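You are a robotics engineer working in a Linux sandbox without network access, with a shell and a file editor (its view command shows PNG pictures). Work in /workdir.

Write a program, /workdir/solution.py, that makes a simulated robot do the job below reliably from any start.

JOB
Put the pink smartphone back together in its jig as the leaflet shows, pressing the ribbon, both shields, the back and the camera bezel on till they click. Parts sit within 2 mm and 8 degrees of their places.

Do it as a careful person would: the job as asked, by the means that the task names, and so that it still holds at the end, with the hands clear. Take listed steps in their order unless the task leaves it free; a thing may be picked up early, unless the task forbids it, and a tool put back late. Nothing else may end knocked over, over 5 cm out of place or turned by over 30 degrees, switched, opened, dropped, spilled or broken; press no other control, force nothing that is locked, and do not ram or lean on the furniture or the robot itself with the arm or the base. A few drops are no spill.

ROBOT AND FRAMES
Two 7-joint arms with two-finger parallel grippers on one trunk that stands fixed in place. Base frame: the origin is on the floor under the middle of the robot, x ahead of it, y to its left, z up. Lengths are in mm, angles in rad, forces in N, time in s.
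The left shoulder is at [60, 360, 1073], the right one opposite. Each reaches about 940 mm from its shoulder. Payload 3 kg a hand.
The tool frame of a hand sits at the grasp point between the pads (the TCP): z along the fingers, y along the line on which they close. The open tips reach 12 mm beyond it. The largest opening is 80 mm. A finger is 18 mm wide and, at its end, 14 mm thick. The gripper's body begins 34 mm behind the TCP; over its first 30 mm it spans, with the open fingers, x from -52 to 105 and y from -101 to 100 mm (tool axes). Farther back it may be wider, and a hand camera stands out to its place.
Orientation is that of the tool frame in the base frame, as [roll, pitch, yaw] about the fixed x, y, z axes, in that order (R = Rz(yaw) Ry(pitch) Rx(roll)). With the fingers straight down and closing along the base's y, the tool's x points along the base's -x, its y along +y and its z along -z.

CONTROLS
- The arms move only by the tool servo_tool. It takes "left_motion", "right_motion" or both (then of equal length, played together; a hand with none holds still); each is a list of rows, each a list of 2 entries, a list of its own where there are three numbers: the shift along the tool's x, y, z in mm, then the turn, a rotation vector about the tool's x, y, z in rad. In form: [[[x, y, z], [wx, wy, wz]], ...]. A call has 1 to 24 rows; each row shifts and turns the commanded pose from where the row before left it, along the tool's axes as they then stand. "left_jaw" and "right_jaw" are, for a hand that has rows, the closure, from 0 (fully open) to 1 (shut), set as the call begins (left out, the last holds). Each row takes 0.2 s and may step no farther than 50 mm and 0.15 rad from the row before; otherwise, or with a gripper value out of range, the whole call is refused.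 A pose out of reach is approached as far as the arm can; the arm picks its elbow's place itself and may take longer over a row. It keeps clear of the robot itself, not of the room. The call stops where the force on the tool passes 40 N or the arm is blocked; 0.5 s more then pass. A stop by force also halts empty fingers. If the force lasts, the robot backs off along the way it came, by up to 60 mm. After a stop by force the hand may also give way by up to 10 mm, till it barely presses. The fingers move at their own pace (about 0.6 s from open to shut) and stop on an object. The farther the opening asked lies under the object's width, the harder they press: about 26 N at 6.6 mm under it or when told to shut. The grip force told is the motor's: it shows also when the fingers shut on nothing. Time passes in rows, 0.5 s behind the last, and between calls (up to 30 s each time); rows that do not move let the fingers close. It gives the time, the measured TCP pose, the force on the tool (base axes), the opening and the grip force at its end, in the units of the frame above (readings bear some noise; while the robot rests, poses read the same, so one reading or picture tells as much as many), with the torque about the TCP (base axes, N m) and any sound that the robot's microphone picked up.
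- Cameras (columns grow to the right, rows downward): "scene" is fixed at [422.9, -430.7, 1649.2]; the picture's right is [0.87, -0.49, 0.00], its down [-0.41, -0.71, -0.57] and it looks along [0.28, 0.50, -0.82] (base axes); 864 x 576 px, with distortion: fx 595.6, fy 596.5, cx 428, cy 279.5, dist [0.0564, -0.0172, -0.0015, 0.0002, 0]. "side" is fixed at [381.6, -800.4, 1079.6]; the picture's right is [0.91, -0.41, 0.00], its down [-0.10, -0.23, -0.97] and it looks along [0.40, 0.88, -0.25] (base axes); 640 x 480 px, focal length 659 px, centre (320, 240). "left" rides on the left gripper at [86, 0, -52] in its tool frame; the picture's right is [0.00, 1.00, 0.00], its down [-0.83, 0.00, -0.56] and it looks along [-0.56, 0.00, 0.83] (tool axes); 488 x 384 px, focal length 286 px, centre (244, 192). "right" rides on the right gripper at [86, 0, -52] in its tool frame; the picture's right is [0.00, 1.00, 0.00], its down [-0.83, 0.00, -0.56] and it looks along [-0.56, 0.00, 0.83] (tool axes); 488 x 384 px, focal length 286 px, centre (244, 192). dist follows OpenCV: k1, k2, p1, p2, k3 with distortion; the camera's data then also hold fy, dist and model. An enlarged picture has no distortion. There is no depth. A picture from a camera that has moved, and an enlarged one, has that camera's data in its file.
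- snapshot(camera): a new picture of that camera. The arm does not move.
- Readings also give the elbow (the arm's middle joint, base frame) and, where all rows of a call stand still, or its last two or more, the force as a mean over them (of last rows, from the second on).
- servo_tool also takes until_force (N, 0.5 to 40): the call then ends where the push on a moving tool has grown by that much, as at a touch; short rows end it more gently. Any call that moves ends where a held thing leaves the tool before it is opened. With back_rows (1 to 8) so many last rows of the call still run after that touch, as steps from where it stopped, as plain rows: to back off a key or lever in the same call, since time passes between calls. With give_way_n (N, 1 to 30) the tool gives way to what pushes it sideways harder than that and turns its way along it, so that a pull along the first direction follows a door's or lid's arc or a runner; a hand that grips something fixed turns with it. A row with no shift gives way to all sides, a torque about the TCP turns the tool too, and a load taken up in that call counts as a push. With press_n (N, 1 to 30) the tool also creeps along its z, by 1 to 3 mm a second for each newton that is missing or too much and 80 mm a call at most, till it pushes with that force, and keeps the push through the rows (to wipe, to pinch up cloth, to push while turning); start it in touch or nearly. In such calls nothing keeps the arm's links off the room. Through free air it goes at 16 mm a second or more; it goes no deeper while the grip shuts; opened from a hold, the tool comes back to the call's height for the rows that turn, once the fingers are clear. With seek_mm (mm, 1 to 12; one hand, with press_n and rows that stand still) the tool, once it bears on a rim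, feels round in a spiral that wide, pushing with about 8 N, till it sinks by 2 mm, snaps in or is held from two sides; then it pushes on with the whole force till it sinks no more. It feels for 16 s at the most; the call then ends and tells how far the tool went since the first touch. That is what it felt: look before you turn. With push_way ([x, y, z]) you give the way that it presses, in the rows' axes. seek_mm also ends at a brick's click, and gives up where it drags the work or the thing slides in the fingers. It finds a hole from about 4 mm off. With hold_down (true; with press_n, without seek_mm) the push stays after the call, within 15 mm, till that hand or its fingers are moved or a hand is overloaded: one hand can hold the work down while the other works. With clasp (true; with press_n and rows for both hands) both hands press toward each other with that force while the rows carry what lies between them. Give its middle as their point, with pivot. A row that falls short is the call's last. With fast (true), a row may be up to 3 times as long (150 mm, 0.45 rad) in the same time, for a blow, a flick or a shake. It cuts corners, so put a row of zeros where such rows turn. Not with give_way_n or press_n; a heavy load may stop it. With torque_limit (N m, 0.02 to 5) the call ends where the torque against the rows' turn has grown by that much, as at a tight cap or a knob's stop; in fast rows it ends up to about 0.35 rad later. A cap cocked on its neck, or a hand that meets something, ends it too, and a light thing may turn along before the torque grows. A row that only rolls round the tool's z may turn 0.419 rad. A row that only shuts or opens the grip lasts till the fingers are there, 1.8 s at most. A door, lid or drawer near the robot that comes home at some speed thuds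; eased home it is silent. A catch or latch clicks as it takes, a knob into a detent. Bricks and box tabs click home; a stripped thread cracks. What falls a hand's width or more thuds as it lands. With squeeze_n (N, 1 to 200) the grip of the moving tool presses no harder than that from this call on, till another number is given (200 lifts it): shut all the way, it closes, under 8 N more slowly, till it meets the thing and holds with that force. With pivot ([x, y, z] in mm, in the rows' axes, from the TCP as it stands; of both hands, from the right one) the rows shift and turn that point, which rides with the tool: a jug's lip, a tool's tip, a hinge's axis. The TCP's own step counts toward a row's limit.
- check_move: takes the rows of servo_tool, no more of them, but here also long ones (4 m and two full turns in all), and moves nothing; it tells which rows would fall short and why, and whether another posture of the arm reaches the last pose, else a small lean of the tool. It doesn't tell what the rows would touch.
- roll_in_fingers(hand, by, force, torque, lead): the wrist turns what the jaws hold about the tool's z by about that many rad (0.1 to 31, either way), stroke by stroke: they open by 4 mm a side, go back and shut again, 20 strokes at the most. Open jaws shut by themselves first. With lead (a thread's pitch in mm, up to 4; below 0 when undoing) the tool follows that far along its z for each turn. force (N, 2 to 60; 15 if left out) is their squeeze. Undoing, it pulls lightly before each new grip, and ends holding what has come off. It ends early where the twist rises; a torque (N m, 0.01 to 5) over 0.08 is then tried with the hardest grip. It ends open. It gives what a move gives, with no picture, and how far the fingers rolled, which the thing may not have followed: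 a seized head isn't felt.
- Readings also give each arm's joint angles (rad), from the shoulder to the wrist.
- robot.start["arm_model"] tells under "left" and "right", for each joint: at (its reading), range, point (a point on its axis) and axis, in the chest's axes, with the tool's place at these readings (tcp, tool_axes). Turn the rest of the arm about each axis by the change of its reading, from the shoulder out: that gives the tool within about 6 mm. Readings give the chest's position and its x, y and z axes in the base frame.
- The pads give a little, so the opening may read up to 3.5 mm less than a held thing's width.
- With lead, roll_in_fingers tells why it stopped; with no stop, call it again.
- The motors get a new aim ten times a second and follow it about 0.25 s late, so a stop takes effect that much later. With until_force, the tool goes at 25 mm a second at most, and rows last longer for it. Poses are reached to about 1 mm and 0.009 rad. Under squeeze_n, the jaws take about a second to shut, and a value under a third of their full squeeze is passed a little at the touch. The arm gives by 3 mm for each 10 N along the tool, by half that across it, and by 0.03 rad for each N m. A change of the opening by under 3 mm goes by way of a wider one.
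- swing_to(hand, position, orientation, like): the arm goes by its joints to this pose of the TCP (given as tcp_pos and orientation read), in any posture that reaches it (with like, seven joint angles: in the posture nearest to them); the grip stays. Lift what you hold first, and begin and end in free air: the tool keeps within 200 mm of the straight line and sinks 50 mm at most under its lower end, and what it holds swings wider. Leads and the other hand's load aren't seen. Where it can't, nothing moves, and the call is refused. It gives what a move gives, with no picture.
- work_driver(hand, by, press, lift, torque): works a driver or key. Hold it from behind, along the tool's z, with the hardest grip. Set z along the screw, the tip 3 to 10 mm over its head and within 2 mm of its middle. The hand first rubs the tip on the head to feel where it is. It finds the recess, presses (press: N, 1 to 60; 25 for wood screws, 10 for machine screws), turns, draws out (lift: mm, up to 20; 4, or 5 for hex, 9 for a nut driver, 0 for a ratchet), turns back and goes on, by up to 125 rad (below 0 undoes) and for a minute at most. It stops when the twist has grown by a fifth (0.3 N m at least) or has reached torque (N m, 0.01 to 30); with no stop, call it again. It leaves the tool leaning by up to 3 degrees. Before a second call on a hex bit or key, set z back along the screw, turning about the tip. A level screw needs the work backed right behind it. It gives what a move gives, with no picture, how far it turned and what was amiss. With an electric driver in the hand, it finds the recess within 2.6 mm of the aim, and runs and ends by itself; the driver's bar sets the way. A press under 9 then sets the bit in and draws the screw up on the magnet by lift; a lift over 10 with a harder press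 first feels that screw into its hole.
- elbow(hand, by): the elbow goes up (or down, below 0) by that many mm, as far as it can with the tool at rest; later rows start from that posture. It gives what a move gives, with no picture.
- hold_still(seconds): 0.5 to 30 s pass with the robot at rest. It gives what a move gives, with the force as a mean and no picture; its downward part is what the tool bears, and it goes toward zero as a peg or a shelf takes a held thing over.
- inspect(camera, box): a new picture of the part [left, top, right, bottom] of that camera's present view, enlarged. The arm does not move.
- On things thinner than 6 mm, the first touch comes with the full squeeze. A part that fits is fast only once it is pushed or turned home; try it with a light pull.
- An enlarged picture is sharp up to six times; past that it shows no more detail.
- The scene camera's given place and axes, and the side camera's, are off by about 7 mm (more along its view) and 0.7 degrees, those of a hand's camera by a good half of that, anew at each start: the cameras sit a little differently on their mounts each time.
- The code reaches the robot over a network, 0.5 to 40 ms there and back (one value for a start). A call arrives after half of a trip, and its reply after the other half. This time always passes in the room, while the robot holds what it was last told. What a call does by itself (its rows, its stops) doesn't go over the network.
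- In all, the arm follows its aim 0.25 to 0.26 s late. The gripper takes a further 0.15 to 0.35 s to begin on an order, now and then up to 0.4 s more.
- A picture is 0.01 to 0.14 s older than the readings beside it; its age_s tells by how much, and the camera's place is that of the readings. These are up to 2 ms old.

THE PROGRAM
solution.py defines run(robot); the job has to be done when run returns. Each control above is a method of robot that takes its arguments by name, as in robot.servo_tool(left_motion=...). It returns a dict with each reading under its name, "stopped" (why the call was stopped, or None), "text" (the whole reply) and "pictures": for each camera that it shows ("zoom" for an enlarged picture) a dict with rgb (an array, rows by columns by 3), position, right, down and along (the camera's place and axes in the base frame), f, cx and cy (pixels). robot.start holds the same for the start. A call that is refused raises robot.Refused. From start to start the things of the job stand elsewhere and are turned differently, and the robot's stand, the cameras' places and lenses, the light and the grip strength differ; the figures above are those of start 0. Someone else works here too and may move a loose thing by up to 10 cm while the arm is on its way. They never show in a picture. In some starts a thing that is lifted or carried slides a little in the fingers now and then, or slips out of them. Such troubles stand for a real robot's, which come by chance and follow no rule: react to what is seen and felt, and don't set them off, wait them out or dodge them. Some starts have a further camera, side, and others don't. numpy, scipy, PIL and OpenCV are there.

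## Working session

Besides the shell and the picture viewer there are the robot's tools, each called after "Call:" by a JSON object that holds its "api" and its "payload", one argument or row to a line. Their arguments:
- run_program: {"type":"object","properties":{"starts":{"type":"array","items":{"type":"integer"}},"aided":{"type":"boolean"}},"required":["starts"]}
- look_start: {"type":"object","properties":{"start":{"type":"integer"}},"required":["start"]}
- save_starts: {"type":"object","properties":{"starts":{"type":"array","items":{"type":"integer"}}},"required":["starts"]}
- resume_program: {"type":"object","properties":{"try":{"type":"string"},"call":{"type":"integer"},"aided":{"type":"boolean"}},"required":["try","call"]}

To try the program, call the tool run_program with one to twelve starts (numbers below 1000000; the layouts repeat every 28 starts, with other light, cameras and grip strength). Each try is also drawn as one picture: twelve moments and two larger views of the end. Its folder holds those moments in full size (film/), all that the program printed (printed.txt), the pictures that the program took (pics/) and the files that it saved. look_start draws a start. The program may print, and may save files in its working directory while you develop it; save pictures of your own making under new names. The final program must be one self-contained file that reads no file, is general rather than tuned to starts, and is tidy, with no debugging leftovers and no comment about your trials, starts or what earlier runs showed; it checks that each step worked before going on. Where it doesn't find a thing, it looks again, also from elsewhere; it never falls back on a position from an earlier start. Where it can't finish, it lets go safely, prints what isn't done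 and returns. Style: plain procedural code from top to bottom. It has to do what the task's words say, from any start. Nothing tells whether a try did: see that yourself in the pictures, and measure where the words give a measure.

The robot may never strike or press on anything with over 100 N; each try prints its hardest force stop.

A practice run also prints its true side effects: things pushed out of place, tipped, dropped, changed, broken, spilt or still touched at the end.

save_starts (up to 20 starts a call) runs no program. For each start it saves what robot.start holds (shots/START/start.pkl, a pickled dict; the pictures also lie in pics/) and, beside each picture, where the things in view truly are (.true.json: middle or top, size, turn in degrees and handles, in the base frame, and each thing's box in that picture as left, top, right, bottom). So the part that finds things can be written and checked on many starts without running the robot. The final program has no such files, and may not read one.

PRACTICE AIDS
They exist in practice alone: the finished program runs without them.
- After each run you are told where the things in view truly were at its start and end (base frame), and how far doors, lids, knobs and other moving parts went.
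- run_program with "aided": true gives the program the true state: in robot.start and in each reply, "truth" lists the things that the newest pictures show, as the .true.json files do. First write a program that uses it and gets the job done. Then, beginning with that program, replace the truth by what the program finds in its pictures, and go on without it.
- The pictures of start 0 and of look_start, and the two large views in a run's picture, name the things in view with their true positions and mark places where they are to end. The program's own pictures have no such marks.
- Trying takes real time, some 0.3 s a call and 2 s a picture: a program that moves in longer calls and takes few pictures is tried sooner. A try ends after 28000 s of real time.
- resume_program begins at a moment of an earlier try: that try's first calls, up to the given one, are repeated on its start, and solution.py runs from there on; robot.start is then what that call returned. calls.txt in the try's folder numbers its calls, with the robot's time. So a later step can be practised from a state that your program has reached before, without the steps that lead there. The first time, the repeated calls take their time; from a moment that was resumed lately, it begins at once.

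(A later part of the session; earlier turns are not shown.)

```bash
cd /workdir && cat f/4job.py
```

```text
# ---------------------------------------------------------------- the phone and its jig
def place(name):
    return now['phone'] @ frame(PARTS[name][3])


def body(name, T, around=.1, above=-.3):
    length, width, height = PARTS[name][:3]
    return T, (-length / 2 - around, -width / 2 - around, 0), (length / 2 + around, width / 2 + around, height + above)


def bodies(*but):
    return [body(name, place(name)) for name in now['fitted'] if name not in but]


def phone_outlines(names):
    """The outlines of the chassis with these parts in it."""
    return OUTLINES['chassis'] * ('back' not in names) + [
        (x + PARTS[name][3][0], y + PARTS[name][3][1], length, width, foot + PARTS[name][3][2], top + PARTS[name][3][2], *rest)
        for name in names if name in ('back', 'bezel') or 'back' not in names
        for x, y, length, width, foot, top, *rest in OUTLINES[name]]


def sight_phone(view, hand, shift=0, boxes=()):
    """Measure the phone anew, within shift mm of where it was. Tells whether the view shows it there."""
    outlines = phone_outlines([name for name in now['fitted'] if name in CLICKING])
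    view = behind(view, [*boxes, *bodies('back')])
    last = level(*now['phone'][:2, 3], now['deck'][hand], yaw_of(now['phone']))
    T, share = closest(refine([view], outlines, last, STEADY, reaches) for reaches in ((4, 3, 2, 2), (8, 6, 4, 3, 2, 2)))
    if shift:
        moved = refine([view], outlines, search(view, outlines, last, shift, shift / 100), LYING)
        if moved[1] > share + (.1 if norm(moved[0][:2, 3] - T[:2, 3]) > 1 else -.03):
            T, share = moved
    if share > .55:
        now['phone'] = T
    return share > .55


def spot_phone(robot, hand):
    """Find the phone roughly, from high up."""
    x, y = now['phone'][:2, 3]
    for dx, dy, lean in ((-40, 0, .6), (0, 130, .4), (0, -130, .4), (-120, 0, .6)):
        point = (x + dx, y + dy, TABLE + DECK)
        look_from(robot, hand, point, 0, lean, 360, opening=80)
        found = spot(shoot(robot, hand, point, 500), phone_outlines(now['fitted']), TABLE + DECK, 1)
        if found and found[0][0] > .42:
            now['phone'] = found[0][1]
            return
    raise RuntimeError('the phone is not to be seen')


def find_phone(robot, hand):
    """Measure the phone from close by, where it was or wherever it now is."""
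    for lean in (.4, .4, .2):
        look_from(robot, hand, now['phone'][:3, 3], 0, lean, 200, opening=80)
        if sight_phone(shoot(robot, hand, now['phone'][:3, 3], 170), hand, 12):
            return
        spot_phone(robot, hand)
    raise RuntimeError('the phone cannot be measured')


def calibrate(robot, hand):
    """Find how the hand's camera really sits, and the chassis, from several views of the empty chassis."""
    outlines, free = OUTLINES['chassis'], (20, 20, 20, .03, .03, .1)
    for attempt in range(3):
        tools, seen = [], []
        for yaw, lean in ((0, .75), (.7, .2), (0, .1), (-.7, .3), (-1.3, .2), (-.4, .55)):
            look_from(robot, hand, now['phone'][:3, 3], yaw * SIDE[hand], lean, 160, opening=80)
            view = shoot(robot, hand, now['phone'][:3, 3], 135)
            guesses = [search(view, outlines, along_sight(view, now['phone'], rise), 22, .08) for rise in (0, -10, 10, -20, 20)]
            T, _ = closest(refine([view], outlines, guess, free, (12, 10, 8, 6, 4)) for guess in guesses)
            T, share = refine([view], outlines, T, free, (4, 3, 2, 2))
            if share > .6:
                tools.append(view['tool'])
                seen.append(inv(view['eye']) @ T)

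        def misfit(x):
            camera, chassis = MOUNT @ frame(x[:3], x[3:6]), level(*x[6:])
            return np.concatenate([apart(chassis, A @ camera @ B) / [.13, .13, .1, .0012, .0012, .0008]
                                   for A, B in zip(tools, seen)] + [x[:6] / [5, 5, 5, .008, .008, .008]])

        if len(seen) >= 5:
            best = least_squares(misfit, np.r_[np.zeros(6), now['phone'][:3, 3], yaw_of(now['phone'])],
                                 x_scale='jac', loss='soft_l1', f_scale=2)
            if np.sqrt(np.mean(best.fun ** 2)) < 2.5:
                now['camera'][hand] = MOUNT @ frame(best.x[:3], best.x[3:6])
                now['phone'], now['deck'][hand] = level(*best.x[6:]), best.x[8]
                return
        spot_phone(robot, hand)
    raise RuntimeError(f'the {hand} camera cannot be calibrated')


def pull_jig(robot, hand):
    """Draw the jig, by the chassis in it, to where both hands can work on all of it."""
    hold = level(-15, 0, 9) @ leaning(.35)
    for attempt in range(6):
        distance = min(130 - now['pulled'], now['phone'][0, 3] - 635)
        if distance < 20:
            return
        if attempt == 5:
            raise RuntimeError('the jig cannot be drawn within reach')
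        travel(robot, hand, raised(now['phone'] @ hold, 25), opening=80)
        if sight_phone(shoot(robot, hand, now['phone'][:3, 3], 110), hand, 6):
            before = now['phone'][0, 3]
            move(robot, hand, now['phone'] @ hold, step=5, until_force=5)
            # A touch at the very end is the jig's plate; one before it is the chassis' rim.
            if tool(hand)[2, 3] < (now['phone'] @ hold)[2, 3] + 2.5:
                play(robot, hand, [STILL] * 7, opening=0, squeeze_n=16)
                if holds(hand, 66):
                    # Bearing down keeps the chassis from riding up over the jig's stops.
                    play(robot, hand, [STILL] * 4, press_n=6, push_way=downward(hand))
                    move(robot, hand, frame((-distance, 0, 0)) @ tool(hand), step=7, press_n=6, push_way=downward(hand))
                    now['phone'] = level(*(tool(hand) @ inv(hold))[:3, 3], yaw_of(now['phone']))
                    now['pulled'] += before - now['phone'][0, 3]
            let_go(robot, hand, 80)
        find_phone(robot, hand)


def push_jig_back(robot):
    """Push the jig by its near end, with the back of a finger, as far as it was drawn."""
    if now['pulled'] < 15:
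        return
    hand, gap = use(robot, nearer()), 6
    find_phone(robot, hand)
    for attempt in range(5):
        before = now['phone'][0, 3]
        start = now['phone'] @ level(-88 - 14 - gap, 0, -2, SIDE[hand] * np.pi / 2) @ leaning(0)
        travel(robot, hand, raised(start, 40), opening=0)
        if not move(robot, hand, start, step=5, until_force=4):
            move(robot, hand, frame((now['pulled'] + gap, 0, 0)) @ start, step=4, until_force=25)
            now['phone'] = frame((max(0, tool(hand)[0, 3] - start[0, 3] - gap), 0, 0)) @ now['phone']
            move(robot, hand, frame((-8, 0, 0)) @ tool(hand), step=4)
        lift(robot, hand, 45)
        find_phone(robot, hand)
        now['pulled'] -= now['phone'][0, 3] - before
        if now['pulled'] < 15:
            return
    raise RuntimeError('the jig is not back in its place')


# ---------------------------------------------------------------- finding and taking a part
def posts(hand):
    return now['deck'][hand] - DECK + POSTS


def survey(robot, hand, x, y, tiled):
    """Views from high over the point: one wide, or four closer ones for small parts."""
    look_from(robot, hand, (x - 45, y, posts(hand)), 0, .6, 370, opening=0)
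    tiles = [(x + dx, y + dy, posts(hand)) for dx in (-72, 72) for dy in (-92, 92)]
    return [shoot(robot, hand, tile, 195) for tile in tiles] if tiled else [shoot(robot, hand, (x, y, posts(hand)), 550)]


def sightings(views, hand, name, mat=None):
    """Where the part may be in these views, likeliest first; never where another part has been fitted."""
    found = [pair for view in views for pair in spot(view, OUTLINES[name], posts(hand), PARTS[name][5], mat=mat)]
    return [T for _, T in distinct([(score, T) for score, T in found if not is_fitted(T, name)], max(PARTS[name][:2]) / 2)]


def is_fitted(T, name):
    """Whether what was taken for this part, at T, is another part of its layer that is already in the phone."""
    return any(norm(T[:2, 3] - place(other)[:2, 3]) < 5 and PARTS[other][3][2] == PARTS[name][3][2] for other in now['fitted'])


def find(robot, hand, name, guesses, yaw, misses):
    """Look for the part: where it is expected, then round there, then over the hand's side of the table."""
    small, side = hand == 'left', SIDE[hand]
    x, y = guesses[0][:2, 3] if guesses else (750, 200 * side)
    for station in ((x, y), (790, 350 * side), (700, 230 * side), (x + 40, y - 80 * side), (670, 100 * side), None):
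        for guess in guesses:
            found = examine(robot, hand, name, guess, yaw, misses)
            if found:
                return found
        if station:
            views = survey(robot, hand, *station, small)
            guesses = sightings(views, hand, name) if small else sightings(views, hand, name, TEAL)[:2] + sightings(views, hand, name)[:2]
    raise RuntimeError(f'the {name} is not to be found')


def examine(robot, hand, name, guess, yaw, misses):
    """Look closely at what may be the part, then from over the grip. Gives (pose, grip, width gripped) or None."""
    outlines, size, turns = OUTLINES[name], max(PARTS[name][:2]), PARTS[name][5]
    point = (*guess[:2, 3], posts(hand))
    look_close(robot, hand, point, .45, size, min(80, PARTS[name][1] + 14))
    above = shoot(robot, hand, point, 1.2 * size + 45)
    T, share = recognise(above, hand, name)
    if share < .6:
        return None
    # Of the turns in which the part looks the same, take the one nearest to the expected yaw.
    T = T @ level(0, 0, 0, round((yaw - yaw_of(T)) * turns / 2 / np.pi) * 2 * np.pi / turns)
    for look in range(2):
        guess, grip, across = choose_grip(robot, hand, name, T, misses)
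        opening = min(80, across + (14 if abs(guess[2, 3] - posts(hand)) < 2 else 8))
        if travel(robot, hand, raised(guess @ grip, max(22, posts(hand) + 22 - guess[2, 3])), opening=opening):
            return None
        close = shoot(robot, hand, guess[:3, 3], size + 22)
        T, share = measure_aslant([close, above], hand, name, guess)
        if share < .55 or max(abs(apart(guess, T)) / (4, 4, 4, .2, .2, 9)) < 1:
            break
    if np.arccos(min(1, T[2, 2])) * size < 1.5:
        z = posts(hand) if abs(T[2, 3] - posts(hand)) < 1.2 else T[2, 3]
        T, share = refine([close], outlines, level(*T[:2, 3], z, yaw_of(T)), LYING)
    # An empty pocket can pass for a dark part, but for one that lies inside the chassis.
    x, y, z = carry(inv(now['phone']), T[:3, 3])
    return (T, grip, across) if share > .55 and not (abs(x) < 69 and abs(y) < 33 and z < -3) else None


def measure_aslant(views, hand, name, guess):
    """Measure a part that, unless it stands on its post, may have come down aslant on something."""
    T, share = measure(views, OUTLINES[name], guess, 4, .03)
    if share > (.57 if abs(T[2, 3] - posts(hand)) < 1.2 else .7):
        return T, share
    most = np.minimum(.35, 8 / np.array(PARTS[name][1::-1]))
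    for a in np.arange(8) * np.pi / 4:
        fit = measure(views, OUTLINES[name], guess @ frame(turn=(*most * (np.cos(a), np.sin(a)), 0)), 12, .03)
        if fit[1] > max(.65, share + .05):
            T, share = fit
    return T, share


def recognise(view, hand, name):
    """The part's pose in a close view from above, at whatever height it lies, and the share of its edges that fit."""
    outlines, size = OUTLINES[name], max(PARTS[name][:2])
    turn, best = .8 if PARTS[name][5] == 4 else .15, (None, 0)
    for score, T in spot(view, outlines, posts(hand), PARTS[name][5], fine=1.5)[:2]:
        if is_fitted(T, name):
            continue
        for rise in (0, -6, 6, -12):
            guess = search(view, outlines, along_sight(view, T, rise), 2 + size / 30, turn)
            fit = refine([view], outlines, guess, (5, 5, 1.5, .02, .02, .2))
            if fit[1] > best[1] + .05:
                best = fit
            if best[1] > .8:
                return best
    return best


def headroom(pose, across, margin, boxes):
    """How far the tool must rise from the pose for its fingers, opened margin mm a side, to clear the boxes."""
    tips = carry(pose, [(x, side * (across / 2 + y), 12) for x in range(-9, 10) for y in range(15 + margin) for side in (1, -1)])
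    need = -np.inf
    for T, low, high in boxes:
        own = carry(inv(T), tips)
        over = ((own[:, :2] > np.array(low[:2]) - 1) & (own[:, :2] < np.array(high[:2]) + 1)).all(1)
        need = np.max(high[2] + .3 - own[over, 2], initial=need)
    return need


def phone_boxes():
    return [(now['phone'], (-69, -33, -9), (69, 33, .5)), *bodies()]


def choose_grip(robot, hand, name, T, misses):
    """The part's pose, a tool frame in it that has room and reach, and the width gripped. Each miss skips a choice."""
    length, width, _, _, depth, turns = PARTS[name]
    # Where the other parts stand or stood there are posts, and so there are where this one has fallen off its own.
    stands = [body(other, seen[0]) for other, seen in now['seen'].items()
              if seen and (norm(seen[0][:2, 3] - T[:2, 3]) > 12 or abs(T[2, 3] - posts(hand)) > 2)]
    choices = []
    for turn in np.array([0, .5, -.5, 1]) * np.pi * SIDE[hand]:
        same = round(turn * turns / 2 / np.pi) * 2 * np.pi / turns
        pose, askew = T @ level(0, 0, 0, same), turn - same
        along, across = (width, length) if abs(askew) > 1 else (length, width)
        if across > 70 or abs(askew) > 2 or abs(yaw_of(pose)) > 2.8 or abs(yaw_of(pose) + askew) > 2.3:
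            continue
        for shift in (0, -15, 15) if along > 42 else (0,):
            # A round part touches the pads on a line, which must be well clear of their edge.
            edge = shift - (3.5 if turns == 360 else 2.5)
            grips = [level(0, 0, 0, askew) @ frame((edge, 0, depth)) @ fingertips(lean) for lean in (.25, .45, .12)]
            need = headroom(pose @ grips[0], across, 5, stands + phone_boxes())
            roll = abs((pose @ grips[0])[2, 1])
            cost = max(0, need) // 1.5 + clearance(name, inv(grips[0]), across) // 5 + roll // .15 + abs(shift) / 30
            choices.append((cost, pose, grips, across))
    choices.sort(key=lambda choice: choice[0])
    for k in range(len(choices)):
        _, pose, grips, across = choices[(k + misses) % len(choices)]
        for grip in grips:
            if reachable(robot, hand, raised(pose @ grip, 25), pose @ grip, raised(place(name) @ grip, 25), place(name) @ grip):
                return pose, grip, across
    raise RuntimeError(f'the {name} lies out of reach')


def holds(hand, across):
    reading = now['reading']
    return reading[hand + '_grasp_force'] > 2.5 and -2.3 < reading[hand + '_grip_width'] - across < 1.5


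def let_go(robot, hand, opening):
    play(robot, hand, [STILL] * 4, opening=opening)
    lift(robot, hand)


def in_jaws(held, spread):
    """A spread given along and across the jaws, in the held part's own axes."""
    return np.array(spread)[[1, 0, 2, 4, 3, 5]] if abs(held[1, 0]) > .7 else spread


def sight_gripped(view, name, held):
    """The pose of a part just gripped, and the share of its edges that fit. It may have tipped about the jaws' line."""
    outlines, T = OUTLINES[name], view['tool'] @ held
    fits = [refine([view], outlines, search(view, outlines, T, 1.5, 0), in_jaws(held, (1, .15, .08, .002, .01, .002)))]
    if fits[0][1] < .55:
        fits += [refine([view], outlines, search(view, outlines, T @ frame(turn=tip * held[1, :3]), 4, 0),
                        in_jaws(held, (1, .5, 1, .005, .1, .003)), (10, 6, 4, 2.5, 2)) for tip in (0, -.2, .2)]
    return closest(fits)


def grasp(robot, hand, name, T, grip, across):
    """Take the part up. Gives its frame in the tool frame, or None."""
    pose = T @ grip
    if not move(robot, hand, raised(pose, 2), step=5, until_force=3):
        if abs(T[2, 3] - posts(hand)) < .5:
            settle(robot, hand, pose, np.eye(4), (0, 0), .6 if across > 15 else .35)
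        else:
            move(robot, hand, raised(pose, -.6), step=1, until_force=2)
    if tool(hand)[2, 3] - pose[2, 3] > OUTLINES[name][0][5] - PARTS[name][4] + .5:
        lift(robot, hand)
        return None
    for _ in range(2):
        if not holds(hand, across):
            play(robot, hand, [STILL] * 9, opening=across - 3.5, squeeze_n=10 if across > 15 else 6)
    if holds(hand, across):
        # The jaws have squared the part and drawn it to their middle.
        view = shoot(robot, hand, T[:3, 3], max(PARTS[name][:2]) + 12)
        held = inv(grip)
        held[[0, 2], 3] = (inv(view['tool']) @ T)[[0, 2], 3]
        T, share = sight_gripped(view, name, held)
        if share > .5:
            lift(robot, hand, 22)
            return inv(view['tool']) @ T
    let_go(robot, hand, min(80, across + 10))
    return None


# ---------------------------------------------------------------- putting a part in
def clearance(name, held, across):
    """How far over its place to let the part go, so that neither it nor the opening fingers touch the phone."""
    return max(headroom(place(name) @ inv(held), across, 3, phone_boxes()), 1.5 if name in CLICKING else 2) + .85


def sight_held(view, name, held):
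    """The part's frame in the tool frame, in case it has slid in the fingers."""
    outlines, T = OUTLINES[name], view['tool'] @ held
    firm, share = refine([view], outlines, T, in_jaws(held, (.3, .15, .05, .002, .01, .002)))
    moved = norm(firm[:3, 3] - T[:3, 3]) > .3
    if moved or share < .7:
        fits = [refine([view], outlines, guess, in_jaws(held, (.7, .15, 1.5, .005, .1, .003)), (10, 6, 4, 2.5, 2))
                for guess in (T, raised(T, -1.5), search(view, outlines, T, 5, 0))]
        slid, slid_share = closest(fits)
        if slid_share > max(.55, share + (-.02 if moved else .15)):
            return inv(view['tool']) @ slid
    return held


def deliver(robot, hand, name, held, across):
    """Carry the part over its place, line it up and let it go. Tells whether it got there."""
    length, width = PARTS[name][:2]
    origin, other = tool(hand), 'right' if hand == 'left' else 'left'
    for attempt in range(3):
        beside = raised(place(name) @ inv(held), 24) @ frame((0, -SIDE[hand] * (across / 2 + 25), 0))
        if not holds(hand, across) or travel(robot, hand, beside) or not holds(hand, across):
            return False
        view = shoot(robot, hand, carry(now['phone'], (.6 * PARTS[name][3][0], 0, 0)), 60 + length / 2 + width / 2)
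        if sight_phone(view, hand, 6, [body(name, view['tool'] @ held)]):
            break
        travel(robot, hand, overhead(origin))
        find_phone(robot, other)
        park(robot, other)
    else:
        return False
    within = .25 if length < 42 else .3
    high = raised(place(name) @ inv(held), clearance(name, held, across) + 4)
    if move(robot, hand, raised(high, 12), high, step=10):
        return False
    for attempt in range(6):
        if not holds(hand, across):
            return False
        view = shoot(robot, hand, (tool(hand) @ held)[:3, 3], max(25, length, .8 * width) + 30)
        held = sight_held(view, name, held)
        sight_phone(view, hand, 0, [body(name, view['tool'] @ held)])
        goal = raised(place(name), clearance(name, held, across))
        e = apart(goal, view['tool'] @ held)
        if attempt and max(abs(e[:2])) < within + .04 * attempt and abs(e[2]) < 1 or attempt == 5:
            break
        if settle(robot, hand, goal, held, (length / 2, width / 2), within):
            return False
    let_go(robot, hand, min(80, across + 4))
    return True


def put_down(robot, hand, pose, across):
    """Set what the hand holds down gently where the hand took it from."""
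    travel(robot, hand, raised(pose, 22))
    move(robot, hand, raised(pose, -3), step=2, until_force=2.5)
    let_go(robot, hand, min(80, across + 8))


def bring(robot, hand, name, T, held, across):
    """Deliver the part taken from T, or else put it back. Gives the pose near which it now lies."""
    delivered = False
    try:
        delivered = deliver(robot, hand, name, held, across)
    finally:
        if not delivered and holds(hand, across):
            put_down(robot, hand, T @ inv(held), across)
        elif not delivered:
            T = tool(hand) @ held
            lift(robot, hand, opening=min(80, across + 4))
    return place(name) if delivered else T


def inspect_place(robot, hand, name):
    """How the part lies, as shift and turn from its place, by two views; None if it isn't there."""
    length, width, _, (_, _, depth) = PARTS[name][:4]
    size, views = max(length, width), []
    for lean in (.1, .6):
        look_close(robot, hand, place(name)[:3, 3], lean, size, 60)
        view = shoot(robot, hand, place(name)[:3, 3], max(length, .8 * width) + 35)
        mask = [body(name, place(name), .6, 2)]
        if not (name == 'back' or sight_phone(view, hand, 0, mask) or sight_phone(view, hand, 2, mask)):
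            find_phone(robot, hand)
            return None
        views.append((view, now['phone']))
    # Tie both views to the phone, and leave out what the pocket's rim hides.
    x, y = length / 2 + .3, width / 2 + .3
    rim = [(place(name) @ frame(turn=(0, 0, k * np.pi / 2)), ((x, y)[k % 2], -99, -1), (99, 99, 1.9))
           for k in range(4) if depth < 0]
    views = [dict(view, eye=now['phone'] @ inv(phone) @ view['eye'], screens=view['screens'] + rim + bodies(name, 'back'))
             for view, phone in views]
    contrasts = dict(enumerate(IN_POCKET.get(name, ())))
    outlines = [(*outline[:6], contrasts.get(i, outline[6]), *outline[7:]) for i, outline in enumerate(OUTLINES[name])]
    T, share = measure(views[::-1], outlines, place(name), min(3 + size / 6, 12), .2)
    e = apart(place(name), T)
    e[5] *= any(outline[3] for outline in outlines if outline[6] is not None)  # circles show no turn
    return e if share > .53 and e[2] > -.6 else None


def nudge(robot, hand, name, e):
    """Slide a part that lies a little off its place there, under the edge of the shut fingers; over a pocket, stir it."""
    length, _, height = PARTS[name][:3]
    T = place(name) @ frame(e[:3], e[3:])
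    # Where the near edge stands high the fingers would slip down the slope, so their slanting ends go over that edge.
    near = name not in CLICKING and e[4] * length > 1
    pose = level(*carry(T, ((-length / 2 - 1.5) * near, 0, height)), yaw_of(T)) @ fingertips(.25)
    travel(robot, hand, raised(pose, 15), opening=0)
    if not move(robot, hand, raised(pose, 4), step=3, until_force=3):
        settle(robot, hand, raised(pose, 4), np.eye(4), (0, 0), .6)
        if move(robot, hand, raised(pose, -3), step=1, until_force=2):
            way = place(name)[:2, 3] - T[:2, 3]
            end = level(*(T[:2, 3] + way * (1 + .4 / max(norm(way), .5))), 0, -e[5]) @ level(*-T[:2, 3], 0) @ tool(hand)
            ring = [frame((1.2 * np.cos(a), 1.2 * np.sin(a), 0)) @ end for a in np.arange(9) * np.pi / 4]
            stir = [row for A, B in zip([end, *ring], [*ring, end]) for row in rows_between(A, B, 1.3)]
            rows = rows_between(tool(hand), end, .5, .02) + stir * (name not in CLICKING)
            play(robot, hand, rows + [STILL], press_n=2, push_way=downward(hand))
    lift(robot, hand)


def press(robot, hand, name):
    """Press on the part's middle with the shut fingers, no harder than it takes to click."""
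    pose, snaps = place(name) @ frame((0, 0, PARTS[name][2] + 12)) @ leaning(0), now['snaps']
    travel(robot, hand, raised(pose, 15), opening=0)
    move(robot, hand, raised(pose, 3.5), step=3)
    move(robot, hand, raised(pose, -1), step=.4, until_force=2.5)
    # A hard push on the bezel, which is far from the middle, would lever the back off.
    for force in (3, 4.5, 6) if name == 'bezel' else (4, 7, 10):
        if now['snaps'] == snaps:
            play(robot, hand, [STILL] * 10, press_n=force)
    lift(robot, hand)


def popped():
    """Whether fewer catches hold than clicking parts have been fitted."""
    return now['snaps'] - now['pops'] < len(set(CLICKING) & set(now['fitted']))


def secure(robot, hand):
    """If a part has popped off again, press those that lie open till it is back on."""
    laid = [name for name in CLICKING if name in now['fitted']]
    for name in 2 * (laid[laid.index('back'):] if 'back' in laid else laid[::-1]):
        if popped():
            press(robot, hand, name)


def seat(robot, hand, name):
    """See that the part sits in its place, and click it home if it is to click. Tells whether it does."""
    length, width = PARTS[name][:2]
    pressed, doubted, snaps = False, False, now['snaps']
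    for attempt in range(5):
        e = inspect_place(robot, hand, name)
        if e is None and not doubted:
            # A part that has caught on its pocket's rim can be hard to make out.
            doubted = True
            if name not in CLICKING:
                nudge(robot, hand, name, np.zeros(6))
            continue
        if e is None or norm(e[:2]) > 4.5 or abs(e[5]) * max(length, width) > 5:
            return False
        proud = e[2] + abs(e[3]) * width / 2 + abs(e[4]) * length / 2
        off = norm(e[:2]) + abs(e[5]) * max(length, width) / 4
        if name not in CLICKING and e[2] < .65 and proud < 1.7 and off < 1.5 and norm(e[3:5]) < .2:
            return True
        pressed = name in CLICKING and off < 1.3 and not pressed
        if pressed:
            press(robot, hand, name)
        elif attempt < 4:
            nudge(robot, hand, name, e)
        if name in CLICKING and now['snaps'] > snaps:
            return True
    return False


def fit(robot, hand, name, guesses):
    """Fetch the part and put it in, again from wherever it ends up if that fails. Tells whether it went in at once."""
    yaw, misses = now['yaw'][hand], 0
    for attempt in range(9):
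        T, grip, across = find(robot, hand, name, guesses, yaw, misses)
        if attempt == 0 and abs(T[2, 3] - posts(hand)) < .5:
            now['seen'] = {other: [S for S in seen if norm(S[:2, 3] - T[:2, 3]) > 12] for other, seen in now['seen'].items()}
            now['seen'][name] = [T]
            if PARTS[name][5] == 1:
                now['yaw'][hand] = yaw_of(T)
        held = grasp(robot, hand, name, T, grip, across)
        misses = misses + (attempt > 0) if held is None else 0
        if held is not None:
            T = bring(robot, hand, name, T, held, across)
        if norm(T[:2, 3] - place(name)[:2, 3]) < 5 and seat(robot, hand, name):
            now['fitted'].append(name)
            return attempt == 0
        guesses, yaw = [T], yaw_of(T)
    raise RuntimeError(f'the {name} will not go into its place')


# ---------------------------------------------------------------- the job
def use(robot, hand):
    """Work with this hand from now on, with the other out of its way."""
    if now['hand'] not in (hand, None):
        park(robot, now['hand'])
    now['hand'] = hand
    return hand


def nearer():
    return 'left' if now['phone'][1, 3] > 0 else 'right'


def stand_clear(robot):
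    """Park both hands, first the one that was at work."""
    for hand in ('left', 'right') if now['hand'] == 'left' else ('right', 'left'):
        park(robot, hand)


def hand_for(name):
    """The small parts lie on the left, the large ones on the right."""
    return 'left' if max(PARTS[name][:2]) < 42 else 'right'


def lies_open(name):
    """Whether this is a part for a pocket, with nothing fitted over it."""
    part, lids = PARTS[name], [PARTS[lid] for lid in CLICKING if lid in now['fitted']]
    return name not in CLICKING and all(max(abs(np.subtract(part[3], lid[3])[:2]) / np.add(part[:2], lid[:2])) > .5 for lid in lids)


def review(robot):
    """After a mishap, see that the parts in the open pockets have stayed there, and refit any that hasn't."""
    for attempt in range(4):
        loose = next((name for name in now['fitted'][:-1] if lies_open(name) and not seat(robot, now['hand'], name)), None)
        if loose is None:
            return
        now['fitted'].remove(loose)
        fit(robot, use(robot, hand_for(loose)), loose, [place(loose)])
    raise RuntimeError('the parts do not stay in their pockets')


def assemble(robot):
    stand_clear(robot)
    spot_phone(robot, use(robot, 'left'))
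    first = use(robot, nearer())
    calibrate(robot, first)
    pull_jig(robot, first)
    calibrate(robot, use(robot, 'right' if first == 'left' else 'left'))
    for name in PARTS:
        hand = use(robot, hand_for(name))
        if name not in now['seen']:
            small = hand == 'left'
            views = survey(robot, hand, 750, 290 if small else -230, small)
            now['seen'].update({other: sightings(views, hand, other, None if small else TEAL)
                                for other in PARTS if hand_for(other) == hand})
        if not fit(robot, hand, name, now['seen'][name]):
            review(robot)
        secure(robot, now['hand'])


def run(robot):
    now.update(reading=robot.start, snaps=0, pops=0, hand=None, phone=level(780, 30, TABLE + DECK), pulled=0.0,
               camera=dict.fromkeys(SIDE, MOUNT), deck=dict.fromkeys(SIDE, TABLE + DECK),
               gaps={hand: [] for hand in SIDE}, yaw=dict.fromkeys(SIDE, 0), seen={}, fitted=[])
    troubles = []
    for step in (assemble, push_jig_back, stand_clear):
        try:
            step(robot)
        except (RuntimeError, robot.Refused) as trouble:
            troubles.append(str(trouble))
    troubles += [f'the {name} is not fitted' for name in PARTS if name not in now['fitted']]
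    troubles += ['a part has popped off and will not click home'] * popped()
    print('Not done: ' + '; '.join(troubles) if troubles else 'The phone is together.')
```

```bash
cd /workdir && cat f/1data.py f/2move.py f/9dev.py; cat build.sh
```

```text
"""Put the pink smartphone back together in its jig.

The hand cameras are calibrated on the empty chassis, and the jig is drawn to where both hands reach all of it.
Each part, in the leaflet's order, is then found by its colours, measured by its edges, carried over its place and
let go just above it. It is looked at there, nudged if it lies off, and pressed if it is to click; a part that is
lost on the way is sought and fetched again. At the end the jig is pushed back and the hands stand clear.
"""
import cv2
import numpy as np
from numpy.linalg import inv, norm
from scipy.optimize import least_squares
from scipy.spatial.transform import Rotation

# ---------------------------------------------------------------- the kit
# A thing's frame has its origin in the middle of its underside (the chassis: of its deck), x towards
# the phone's top and z up.
# Each part, in the leaflet's order: length, width, height, its place in the chassis' frame, the
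# height of the fingertips over its underside, and in how many turns it looks the same.
PARTS = {'logic board': (30, 40, 2.3, (37.5, -8, -2), -.4, 1),
         'gold camera': (10, 10, 5.2, (42, 21, -2), 1.3, 4),
         'silver camera': (12, 12, 5.2, (57, 21, -2), 1.3, 4),
         'earpiece': (7, 14, 3.2, (60.5, -1, -2), .6, 2),
         'black camera': (8, 8, 3.9, (60, -20, -2), .6, 4),
         'socket board': (16, 26, 2.3, (-56, 2, -2), -.4, 1),
         'loudspeaker': (17, 14, 3.7, (-55.5, -20.5, -2), .8, 2),
         'coin motor': (10, 10, 3.4, (-56, 23, -2), -.45, 360),
         'battery': (62, 56, 3.6, (-12, 0, -2), .6, 1),
         'ribbon': (85, 10, .6, (-12.5, 0, 2.3), -1, 2),
         'lower shield': (20, 60, 3, (-56, 0, 0), .2, 1),
         'upper shield': (45, 44, 3, (43.4, -8, 0), .2, 1),
         'back': (138, 66, 5, (0, 0, 0), .5, 1),
         'bezel': (31, 17, 2.7, (49.9, 21.1, 3.8), .3, 2)}
CLICKING = ('ribbon', 'lower shield', 'upper shield', 'back', 'bezel')
TABLE, POSTS, DECK = 740, 13, 19  # the table's height; over it the boards' posts and the chassis' deck

# Outlines from above: x, y, length, width (0: a circle), z of the foot, z of the top, contrast,
# corner radius, colour. Contrast is 1 where the inside is darker, -1 where it is lighter, 2 and -2 where
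# it is more and less red, 0 where it may be anything, and None where the edge isn't used for measuring.
BLACK, DARK, STEEL, WHITE, GLASS = (18, 18, 22), (50, 50, 55), (160, 160, 162), (215, 215, 215), (22, 26, 45)
GOLD, COPPER, RED, PINK, TEAL = (190, 145, 45), (190, 112, 58), (175, 50, 45), (190, 45, 100), (50, 145, 145)
OUTLINES = {
    'chassis': [(0, 0, 138, 66, 0, 0, None, 9, PINK), (0, 0, 135.05, 63.05, 0, .8, -2, 9, (135, 138, 145))] + [
        (*place[:2], length + .6, (width + .6) * (turns < 360), 0, 0, 1, 1.2, (60, 62, 68))
        for length, width, _, place, _, turns in PARTS.values() if place[2] < 0] + [
        (37.5, -7.9, 16, 23.6, -2, -2, -1, 1.5, COPPER), (-11.95, 14.56, 47.6, 9.1, -2, -2, -1, 1.5, WHITE),
        (-11.95, -14.72, 47.6, 9.1, -2, -2, -1, 1.5, WHITE)],
    'logic board': [(0, 0, 30, 40, .3, 1.1, 0, 1.5, (40, 78, 145)), (-11.05, 8, 4.5, 9.5, 2.15, 2.15, -1, .6, WHITE),
                    (-11.05, 8, 1.5, 7.45, 2.3, 2.3, 1, .4, DARK), (5, -8, 15.7, 19.7, 2.15, 2.25, 0, 1, STEEL),
                    (7, 11, 11, 11, 1.55, 1.8, 0, 1, DARK), (-9.6, -10, 6.8, 11.7, 1.95, 1.95, 0, 1, COPPER)],
    'socket board': [(0, 0, 15.9, 25.9, .1, 1.05, 0, 1.2, (50, 135, 80)), (4.5, -2, 4.45, 9.45, 2.15, 2.15, -1, .6, WHITE),
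                     (4.5, -2, 1.5, 7.45, 2.3, 2.3, 1, .4, DARK), (-3, 8, 2.7, 3.7, 1.95, 1.95, 0, .7, GOLD),
                     (-4.5, -2, 7, 8.5, 2.3, 2.3, None, 1, STEEL)],
    'loudspeaker': [(0, 0, 16.8, 13.8, .45, 2.95, 1, 1.5, DARK), (0, 0, 12.95, 9.7, 3.7, 3.7, -1, 1, COPPER)],
    'silver camera': [(0, 0, 11.8, 11.8, .8, 3.7, 0, 1.2, STEEL), (0, 0, 9.47, 0, 4.4, 5.2, 1, 0, DARK),
                      (0, 0, 6.55, 0, 5.15, 5.15, 0, 0, GLASS)],
    'gold camera': [(0, 0, 9.8, 9.8, .8, 3.7, 0, 1.2, GOLD), (0, 0, 7.48, 0, 4.4, 5.2, 1, 0, DARK),
                    (0, 0, 5.16, 0, 5.15, 5.15, 0, 0, GLASS)],
    'black camera': [(0, 0, 7.8, 7.8, .2, 2.5, 1, 1.2, DARK), (0, 0, 3.83, 0, 3.87, 3.87, 0, 0, GLASS),
                     (0, 0, 2, 0, 3.9, 3.9, -1, 0, GLASS)],
    'earpiece': [(0, 0, 6.8, 13.8, .4, 2.5, 0, 1.2, RED), (0, 0, 4.15, 10.5, 3.2, 3.2, 0, .8, (150, 140, 135))],
    'coin motor': [(0, 0, 9.8, 0, .2, 3.1, 0, 0, STEEL), (0, 0, 7.17, 0, 3.35, 3.35, 0, 0, (65, 105, 185))],
    'bezel': [(0, 0, 30, 16, 2.66, 2.66, 1, 4.6, BLACK), (7.3, 0, 9.1, 0, 2.72, 2.72, -1, 0, DARK),
              (-7.3, 0, 9.1, 0, 2.72, 2.72, -1, 0, DARK)],
    'battery': [(0, 0, 62, 56, 3.3, 3.4, 0, 2, (180, 180, 182)), (27.8, 0, 6.4, 56, 3.6, 3.6, None, 0, GOLD),
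                (-21.2, -11.55, 8.75, 23.05, 3.62, 3.62, -1, 1, STEEL)],
    'ribbon': [(0, 0, 85, 10, .6, .6, 0, 9, COPPER), (39, 0, 6.9, 9.9, -.4, -.4, 0, 1, STEEL),
               (-39, 0, 6.9, 9.9, -.4, -.4, 0, 1, STEEL)],
    'upper shield': [(0, 0, 44.9, 44, 2.85, 2.95, 0, 6.5, STEEL), (-7, 0, 22, 34, 3, 3, 1, 1, DARK),
                     (17.05, 7, 3, 12, 3, 3, 0, .6, RED)],
    'lower shield': [(0, 0, 20, 60, 2.7, 3, 0, 6, (40, 42, 46)), (0, -20.5, 12, 10, 3.3, 3.3, -1, 1, STEEL),
                     (-6, 7.7, 3.05, 32, 3.25, 3.25, -1, 1.4, GOLD), (0, 22.2, 10, 3, 3.25, 3.25, None, 0, GOLD)],
    'back': [(0, 0, 138, 66, 4.2, 5, 0, 11, PINK), (49.9, 21.1, 28.2, 14.2, 4.8, 4.8, 0, 3.5, (70, 95, 95))]}
# The contrasts of a part's first outlines against its grey pocket, where a dark part's own edge doesn't show.
IN_POCKET = {'logic board': [-2], 'socket board': [-2], 'gold camera': [2], 'earpiece': [2, -2],
             'black camera': [None], 'loudspeaker': [None]}
# The hand camera's frame in the tool frame, as built.
MOUNT = np.array([[0, -.8271, -.562, 86.3], [1, 0, 0, 0], [0, -.562, .8271, -51.9], [0, 0, 0, 1]])
STILL = [[0, 0, 0], [0, 0, 0]]
SIDE = {'left': 1, 'right': -1}

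# How far a fit may go from its guess: mm along x, y, z and rad about them.
LYING = (5, 5, .08, .001, .001, .2)
LOOSE = (5, 5, 3, .2, .2, .2)
STEADY = (.3, .3, .08, .001, .001, .003)

now = {}  # what is known of the robot and the job; run() fills it


# ---------------------------------------------------------------- frames
def frame(shift=(0, 0, 0), turn=(0, 0, 0)):
    T = np.eye(4)
    T[:3, :3], T[:3, 3] = Rotation.from_rotvec(turn).as_matrix(), shift
    return T


def level(x, y, z, yaw=0.0):
    return frame((x, y, z), (0, 0, yaw))


def apart(A, B):
    """Shift and rotation vector that lead from frame A to frame B, in A's axes."""
    D = inv(A) @ B
    return np.r_[D[:3, 3], Rotation.from_matrix(D[:3, :3]).as_rotvec()]


def carry(T, points):
    return np.asarray(points, float) @ T[:3, :3].T + T[:3, 3]


def yaw_of(T):
    return np.arctan2(T[1, 0], T[0, 0])


def raised(T, height):
    return frame((0, 0, height)) @ T


def leaning(lean):
    """Tool frame with the fingers down, leaning along +x, and the camera on that side."""
    return frame(turn=(0, -lean, 0)) @ np.diag([1., -1, -1, 1])


def fingertips(lean):
    """The tool frame when the fingers' lowest edge is at the origin."""
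    return leaning(lean) @ frame((9, 0, -12))


# ---------------------------------------------------------------- moving
def tool(hand):
    T, reading = np.eye(4), now['reading']
    T[:3, :3] = Rotation.from_euler('xyz', reading[hand + '_orientation']).as_matrix()
    T[:3, 3] = reading[hand + '_tcp_pos']
    return T


def rows_between(A, B, step, turn=.12):
    d = apart(A, B)
    count = max(1, int(np.ceil(max(norm(d[:3]) / step, norm(d[3:]) / turn))))
    return [[Rotation.from_rotvec(-d[3:] * i / count).apply(d[:3] / count).tolist(), (d[3:] / count).tolist()]
            for i in range(count)]


def note(reply):
    """Keep a reply's readings, and count the catches that it heard take (a snap) and give (a pop)."""
    now['reading'] = reply
    for sound in ('snap', 'pop'):
        now[sound + 's'] += str(reply.get('heard')).count(sound)
    return reply['stopped']


def play(robot, hand, rows, opening=None, **options):
    """Play the rows. Gives the reason if they were stopped."""
    if opening is not None:
        options[hand + '_jaw'] = float(np.clip(1 - opening / 80, 0, 1))
    for i in range(0, len(rows), 24):
        stopped = note(robot.servo_tool(**{hand + '_motion': rows[i:i + 24]}, **options))
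        if stopped:
            return stopped


def move(robot, hand, *poses, step=35, **options):
    rows, at = [], tool(hand)
    for pose in poses:
        rows, at = rows + rows_between(at, pose, step), pose
    return play(robot, hand, rows + [STILL], **options)


def lift(robot, hand, height=25, **options):
    return move(robot, hand, raised(tool(hand), height), step=6, **options)


def overhead(T):
    """The tool frame, raised if need be to where the fingers clear all that is on the table."""
    return raised(T, max(0, TABLE + DECK + 33 - T[2, 3]))


def travel(robot, hand, pose, **options):
    """Go to the pose over the top of things. Gives the reason if the hand didn't get there."""
    for attempt in range(2):
        unwind(robot, hand, anyway=attempt > 0)
        stopped = move(robot, hand, overhead(tool(hand)), overhead(pose), pose, **options)
        if stopped or max(abs(apart(tool(hand), pose)) / (8, 8, 8, .1, .1, .1)) < 1:
            return stopped
    return 'out of reach'


def reachable(robot, hand, *poses):
    unwind(robot, hand)
    rows = [rows_between(A, B, 1e4, 10)[0] for A, B in zip((tool(hand), *poses), poses)]
    return 'every row is in reach' in robot.check_move(**{hand + '_motion': rows})['text']


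def settle(robot, hand, goal, held, reach, within):
    """Bring the frame held, fixed in the hand, to the goal, so that points out to reach (x, y) are within so many mm."""
    for attempt in range(25):
        e = apart(tool(hand) @ held, goal)
        miss = max(abs(e[:2]) + abs(e[5]) * np.array(reach[::-1]))
        if miss < within + .008 * attempt and abs(e[2]) < .6 and max(abs(e[3:])) < .012:
            return None
        e[:3] *= np.where(abs(e[:3]) > 1.2, .9, .6)
        e[3:] *= abs(e[3:]) > .0052
        pose = tool(hand) @ held @ frame(e[:3], e[3:]) @ inv(held)
        # The joints stick on small steps; a hop frees them.
        hop = [raised(pose, 1.5)] if attempt % 2 and within < .5 else []
        stopped = move(robot, hand, *hop, pose, step=2)
        if stopped:
            return stopped


def downward(hand):
    return (-tool(hand)[2, :3]).tolist()


def park(robot, hand):
    """Put the hand high at its own side, wrist turned so that its camera is on the far side."""
    pose = level(480, 340 * SIDE[hand], 1000) @ leaning(.3)
    if tool(hand)[2, 3] < 880:
        move(robot, hand, overhead(tool(hand)), level(*tool(hand)[:2, 3] - (40, 0), 900) @ leaning(.3))
    note(robot.swing_to(hand=hand, position=pose[:3, 3].tolist(), like=[0, -.3, 0, 2.6, 0, .5, -3.14],
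                        orientation=Rotation.from_matrix(pose[:3, :3]).as_euler('xyz').tolist()))


def unwind(robot, hand, anyway=False):
    """Return to the usual posture if the wrist has turned over or wound itself up."""
    angles = now['reading'][hand + '_joint angles']
    if anyway or abs(angles[4]) > 2.5 or angles[6] > 1.5:
        park(robot, hand)




# ================================================================ development logging
import pickle, time, traceback
np.set_printoptions(precision=2, suppress=True, linewidth=220)
LOG = open('log.txt', 'w'); VIEWS = []; STACK = []; EVENTS = []
def fmt(x):
    if isinstance(x, np.ndarray) and x.shape == (4, 4):
        tilt = np.degrees(np.arccos(min(1, abs(x[2, 2]))))
        return '<%.1f %.1f %.1f y%.1f%s>' % (*x[:3, 3], np.degrees(yaw_of(x)), ' t%.1f' % tilt if tilt > .5 else '')
    if isinstance(x, np.ndarray) and x.shape == (6,): return '[%.2f %.2f %.2f | %.1f %.1f %.1f]' % (*x[:3], *np.degrees(x[3:]))
    if isinstance(x, (tuple, list)): return '(' + ' '.join(map(fmt, x)) + ')'
    if isinstance(x, (float, np.floating)): return '%.2f' % x
    return str(x)
def say(*a):
    print('%4.0f c%d' % (now['reading']['time_s'], CALLS[0]), '.' * len(STACK), *map(fmt, a), file=LOG, flush=True)
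CALLS = [0]; FINDS = {}
def flush(keep):
    while len(VIEWS) > keep:
        v = VIEWS.pop(0); raw = np.clip(v['image'][..., ::-1], 0, 255).astype('u1').copy(); im = raw.copy(); txt = ''
        for k, (nm, (vv, o, T, share)) in enumerate(v['fits'].items()):
            for p in contour(vv, o, T)[1]: cv2.circle(im, tuple(np.round(p * 16).astype(int)), 10, (0, 0, 255) if nm == 'chassis' else (0, 255, 0), -1, cv2.LINE_AA, 4)
            txt += ' %.2f' % share
        im = im[::-1, ::-1].copy(); cv2.putText(im, txt, (380, 378), 0, .5, (0, 255, 255), 1)
        cv2.imwrite(v['tag'] + '.jpg', im, [1, 85])
        pickle.dump((dict(v, image=cv2.imencode('.png', raw)[1], fits={n: (f[0]['screens'], f[0]['eye'], f[2], f[3]) for n, f in v['fits'].items()})), open(v['tag'] + '.pkl', 'wb'))
NV = [0]; PART = ['']
_shoot = shoot
def shoot(*a):
    v = _shoot(*a); v['fits'] = {}; v['tag'] = 'n%03d_%s_%s' % (NV[0], PART[0].replace(' ', '')[:6], STACK[-1][:7] if STACK else ''); NV[0] += 1
    v['state'] = {k: (list(now[k]) if isinstance(now[k], list) else now[k]) for k in ('phone', 'fitted', 'deck', 'hand')}
    flush(2); VIEWS.append(v); return v
def oname(o): return ([n for n in OUTLINES if OUTLINES[n] is o or STACK[-1:] == ['inspect_place'] and [x[:6] for x in OUTLINES[n]] == [x[:6] for x in o]] + ['chassis'])[0]
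def mark(views, o, r):
    for v in views: v['fits'][oname(o)] = (v, o, *r)
_refine = refine
def refine(views, o, *a):
    r = _refine(views, o, *a); mark(views, o, r); LAST[0] = r; return r
LAST = [None]
_closest = closest
def closest(fits):
    r = _closest(fits); LAST[0] = r
    if STACK[-1:] == ['sight_phone']: V = VIEWS[-1]['fits']; V['chassis'] = (*V['chassis'][:2], *r)
    return r
_measure = measure
def measure(views, o, *a):
    r = _measure(views, o, *a); mark(views, o, r); say('measure', views[0]['tag'][:4], r); return r
HEARD = ['']
_note = note
def note(reply):
    HEARD[0] += str(reply.get('heard') or ''); return _note(reply)
_play = play
def play(robot, hand, rows, opening=None, **options):
    h = len(HEARD[0]); r = _play(robot, hand, rows, opening, **options); rd = now['reading']; now['heard'] = HEARD[0]
    q = rd[hand + '_joint angles']
    if abs(q[4]) > 2: say('WRIST', q, tool(hand))
    if r or len(now['heard']) > h:
        say('!', now['heard'][h:], (r or '')[:90], tool(hand), 'w', rd[hand + '_grip_width'], 'F', rd[hand + '_wrist_force'], options.get('press_n', ''))
        if now['heard'][h:] not in ('', 'snap') or 'left the tool' in (r or '') or 'block' in (r or ''): EVENTS.append('%s:%s' % (PART[0][:6], now['heard'][h:] or r[:25]))
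    return r
def logged(fn, after=None):
    def g(*a, **k):
        if fn.__name__ == 'fit': PART[0] = a[2]; say('==', a[2])
        if fn.__name__ in ('nudge', 'put_down') or fn.__name__ == 'find' and FINDS.setdefault(PART[0], []).append(0) is None and len(FINDS[PART[0]]) > 1: EVENTS.append('%s:%s' % (PART[0][:6], fn.__name__))
        c = CALLS[0]; before = now['phone']; STACK.append(fn.__name__)
        try: r = fn(*a, **k)
        finally: STACK.pop()
        t = after(r, a, c, before) if after else (r,)
        if t is not None: say(fn.__name__, *t)
        return r
    globals()[fn.__name__] = g
for fn in (fit, nudge, press, deliver, put_down, inspect_place): logged(fn)
logged(seat, lambda r, a, c, b: (a[2], r))
logged(review, lambda r, a, c, b: (EVENTS.append('review'),))
logged(find, lambda r, a, c, b: None)
logged(park, lambda r, a, c, b: (a[1], EVENTS.append('unwind')) if len(STACK) else None)
logged(survey, lambda r, a, c, b: a[2:4])
logged(sightings, lambda r, a, c, b: (a[2], *r))
logged(examine, lambda r, a, c, b: (r and (r[0], r[2], LAST[0][1]),))
logged(recognise, lambda r, a, c, b: (a[0]['tag'][:4], r, mark([a[0]], OUTLINES[a[2]], r) if r[0] is not None else ''))
logged(grasp, lambda r, a, c, b: (r is not None and apart(inv(a[4]), r), 'w', now['reading'][a[1] + '_grip_width'], now['reading'][a[1] + '_grasp_force'], LAST[0][1]))
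logged(settle, lambda r, a, c, b: (CALLS[0] - c, apart(a[2], tool(a[1]) @ a[3]), r or ''))
logged(sight_held, lambda r, a, c, b: (a[0]['tag'][:4], '' if r is a[2] else ('SLID', apart(a[2], r)), 'at', apart(place(a[1]), a[0]['tool'] @ r), LAST[0][1]))
logged(sight_phone, lambda r, a, c, b: (a[0]['tag'][:4], apart(b, now['phone']), LAST[0][1]))
for fn in (spot_phone, find_phone, pull_jig, push_jig_back): logged(fn, lambda r, a, c, b: (now['hand'], now['phone'], now['pulled']))
logged(calibrate, lambda r, a, c, b: (a[1], apart(MOUNT, now['camera'][a[1]]), now['phone']))
logged(travel, lambda r, a, c, b: r and (r, a[2], tool(a[1]), now['reading'][a[1] + '_joint angles']))
logged(reachable, lambda r, a, c, b: None if r else (a[3], a[5]))
_ls = least_squares
def least_squares(*a, **k):
    r = _ls(*a, **k); say('lsq', len(r.fun), np.sqrt(np.mean(r.fun ** 2))); return r
class Counting:
    def __init__(s, r): s.r = r
    def __getattr__(s, n):
        x = getattr(s.r, n)
        if n in ('start', 'Refused'): return x
        def g(**k):
            CALLS[0] += 1; r = x(**k)
            if n in ('check_move', 'inspect') and r.get('heard'): say('HEARD IN', n, r['heard']); EVENTS.append('heard in ' + n)
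            if n == 'check_move' and 'every row is in reach' not in r['text']: say('CM', r['text'][:330].replace('\n', ' '), now['reading'][now['hand'] + '_joint angles'])
            return r
        return g
_run = run
def run(robot):
    try: _run(Counting(robot))
    except Exception: traceback.print_exc(file=LOG); print(traceback.format_exc()[-600:])
    flush(0); LOG.flush(); print('calls', CALLS[0], 'pics', NV[0], ' '.join(EVENTS)[:400])
#!/bin/bash
cd /workdir; cat f/1data.py f/2move.py f/3see.py f/4job.py > final.py
if [ "$1" = final ]; then cp final.py solution.py; else cat final.py f/9dev.py $1 > solution.py; fi
python3 -m py_compile solution.py && wc -l final.py
```

```bash
cd /workdir && cat pm3.py; ls runs/086_start162 | head; python3 pm3.py 086_start162 414 6; sed -n 410,432p runs/086_start162/calls.txt | cut -c1-420
```

```text
# pm3.py RUN first count [cols] -> montage of the program's pictures, turned upright
import sys, glob, cv2, numpy as np, os
fs = [f for f in sorted(glob.glob(f'runs/{sys.argv[1]}/pics/*zoom.png')) if int(os.path.basename(f)[:3]) >= int(sys.argv[2])][:int(sys.argv[3])]
w = int(sys.argv[4]) if len(sys.argv) > 4 else 5; b = []
for f in fs:
    i = cv2.resize(cv2.imread(f)[::-1, ::-1], (1465 // w, 1153 // w), interpolation=cv2.INTER_AREA); cv2.putText(i, os.path.basename(f)[:3], (4, 14), 0, .5, (0, 255, 255), 1); b.append(i)
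b += [b[0] * 0] * (-len(b) % w)
cv2.imwrite('v/%s.png' % (sys.argv[5] if len(sys.argv) > 5 else 'a'), np.vstack([np.hstack(b[i:i + w]) for i in range(0, len(b), w)]))
calls.txt
film
film.png
pics
printed.txt
solution.py
410 564.4 s servo_tool
411 566.7 s servo_tool
412 571.5 s servo_tool
413 571.5 s inspect
414 574.4 s swing_to
415 575.2 s swing_to
```

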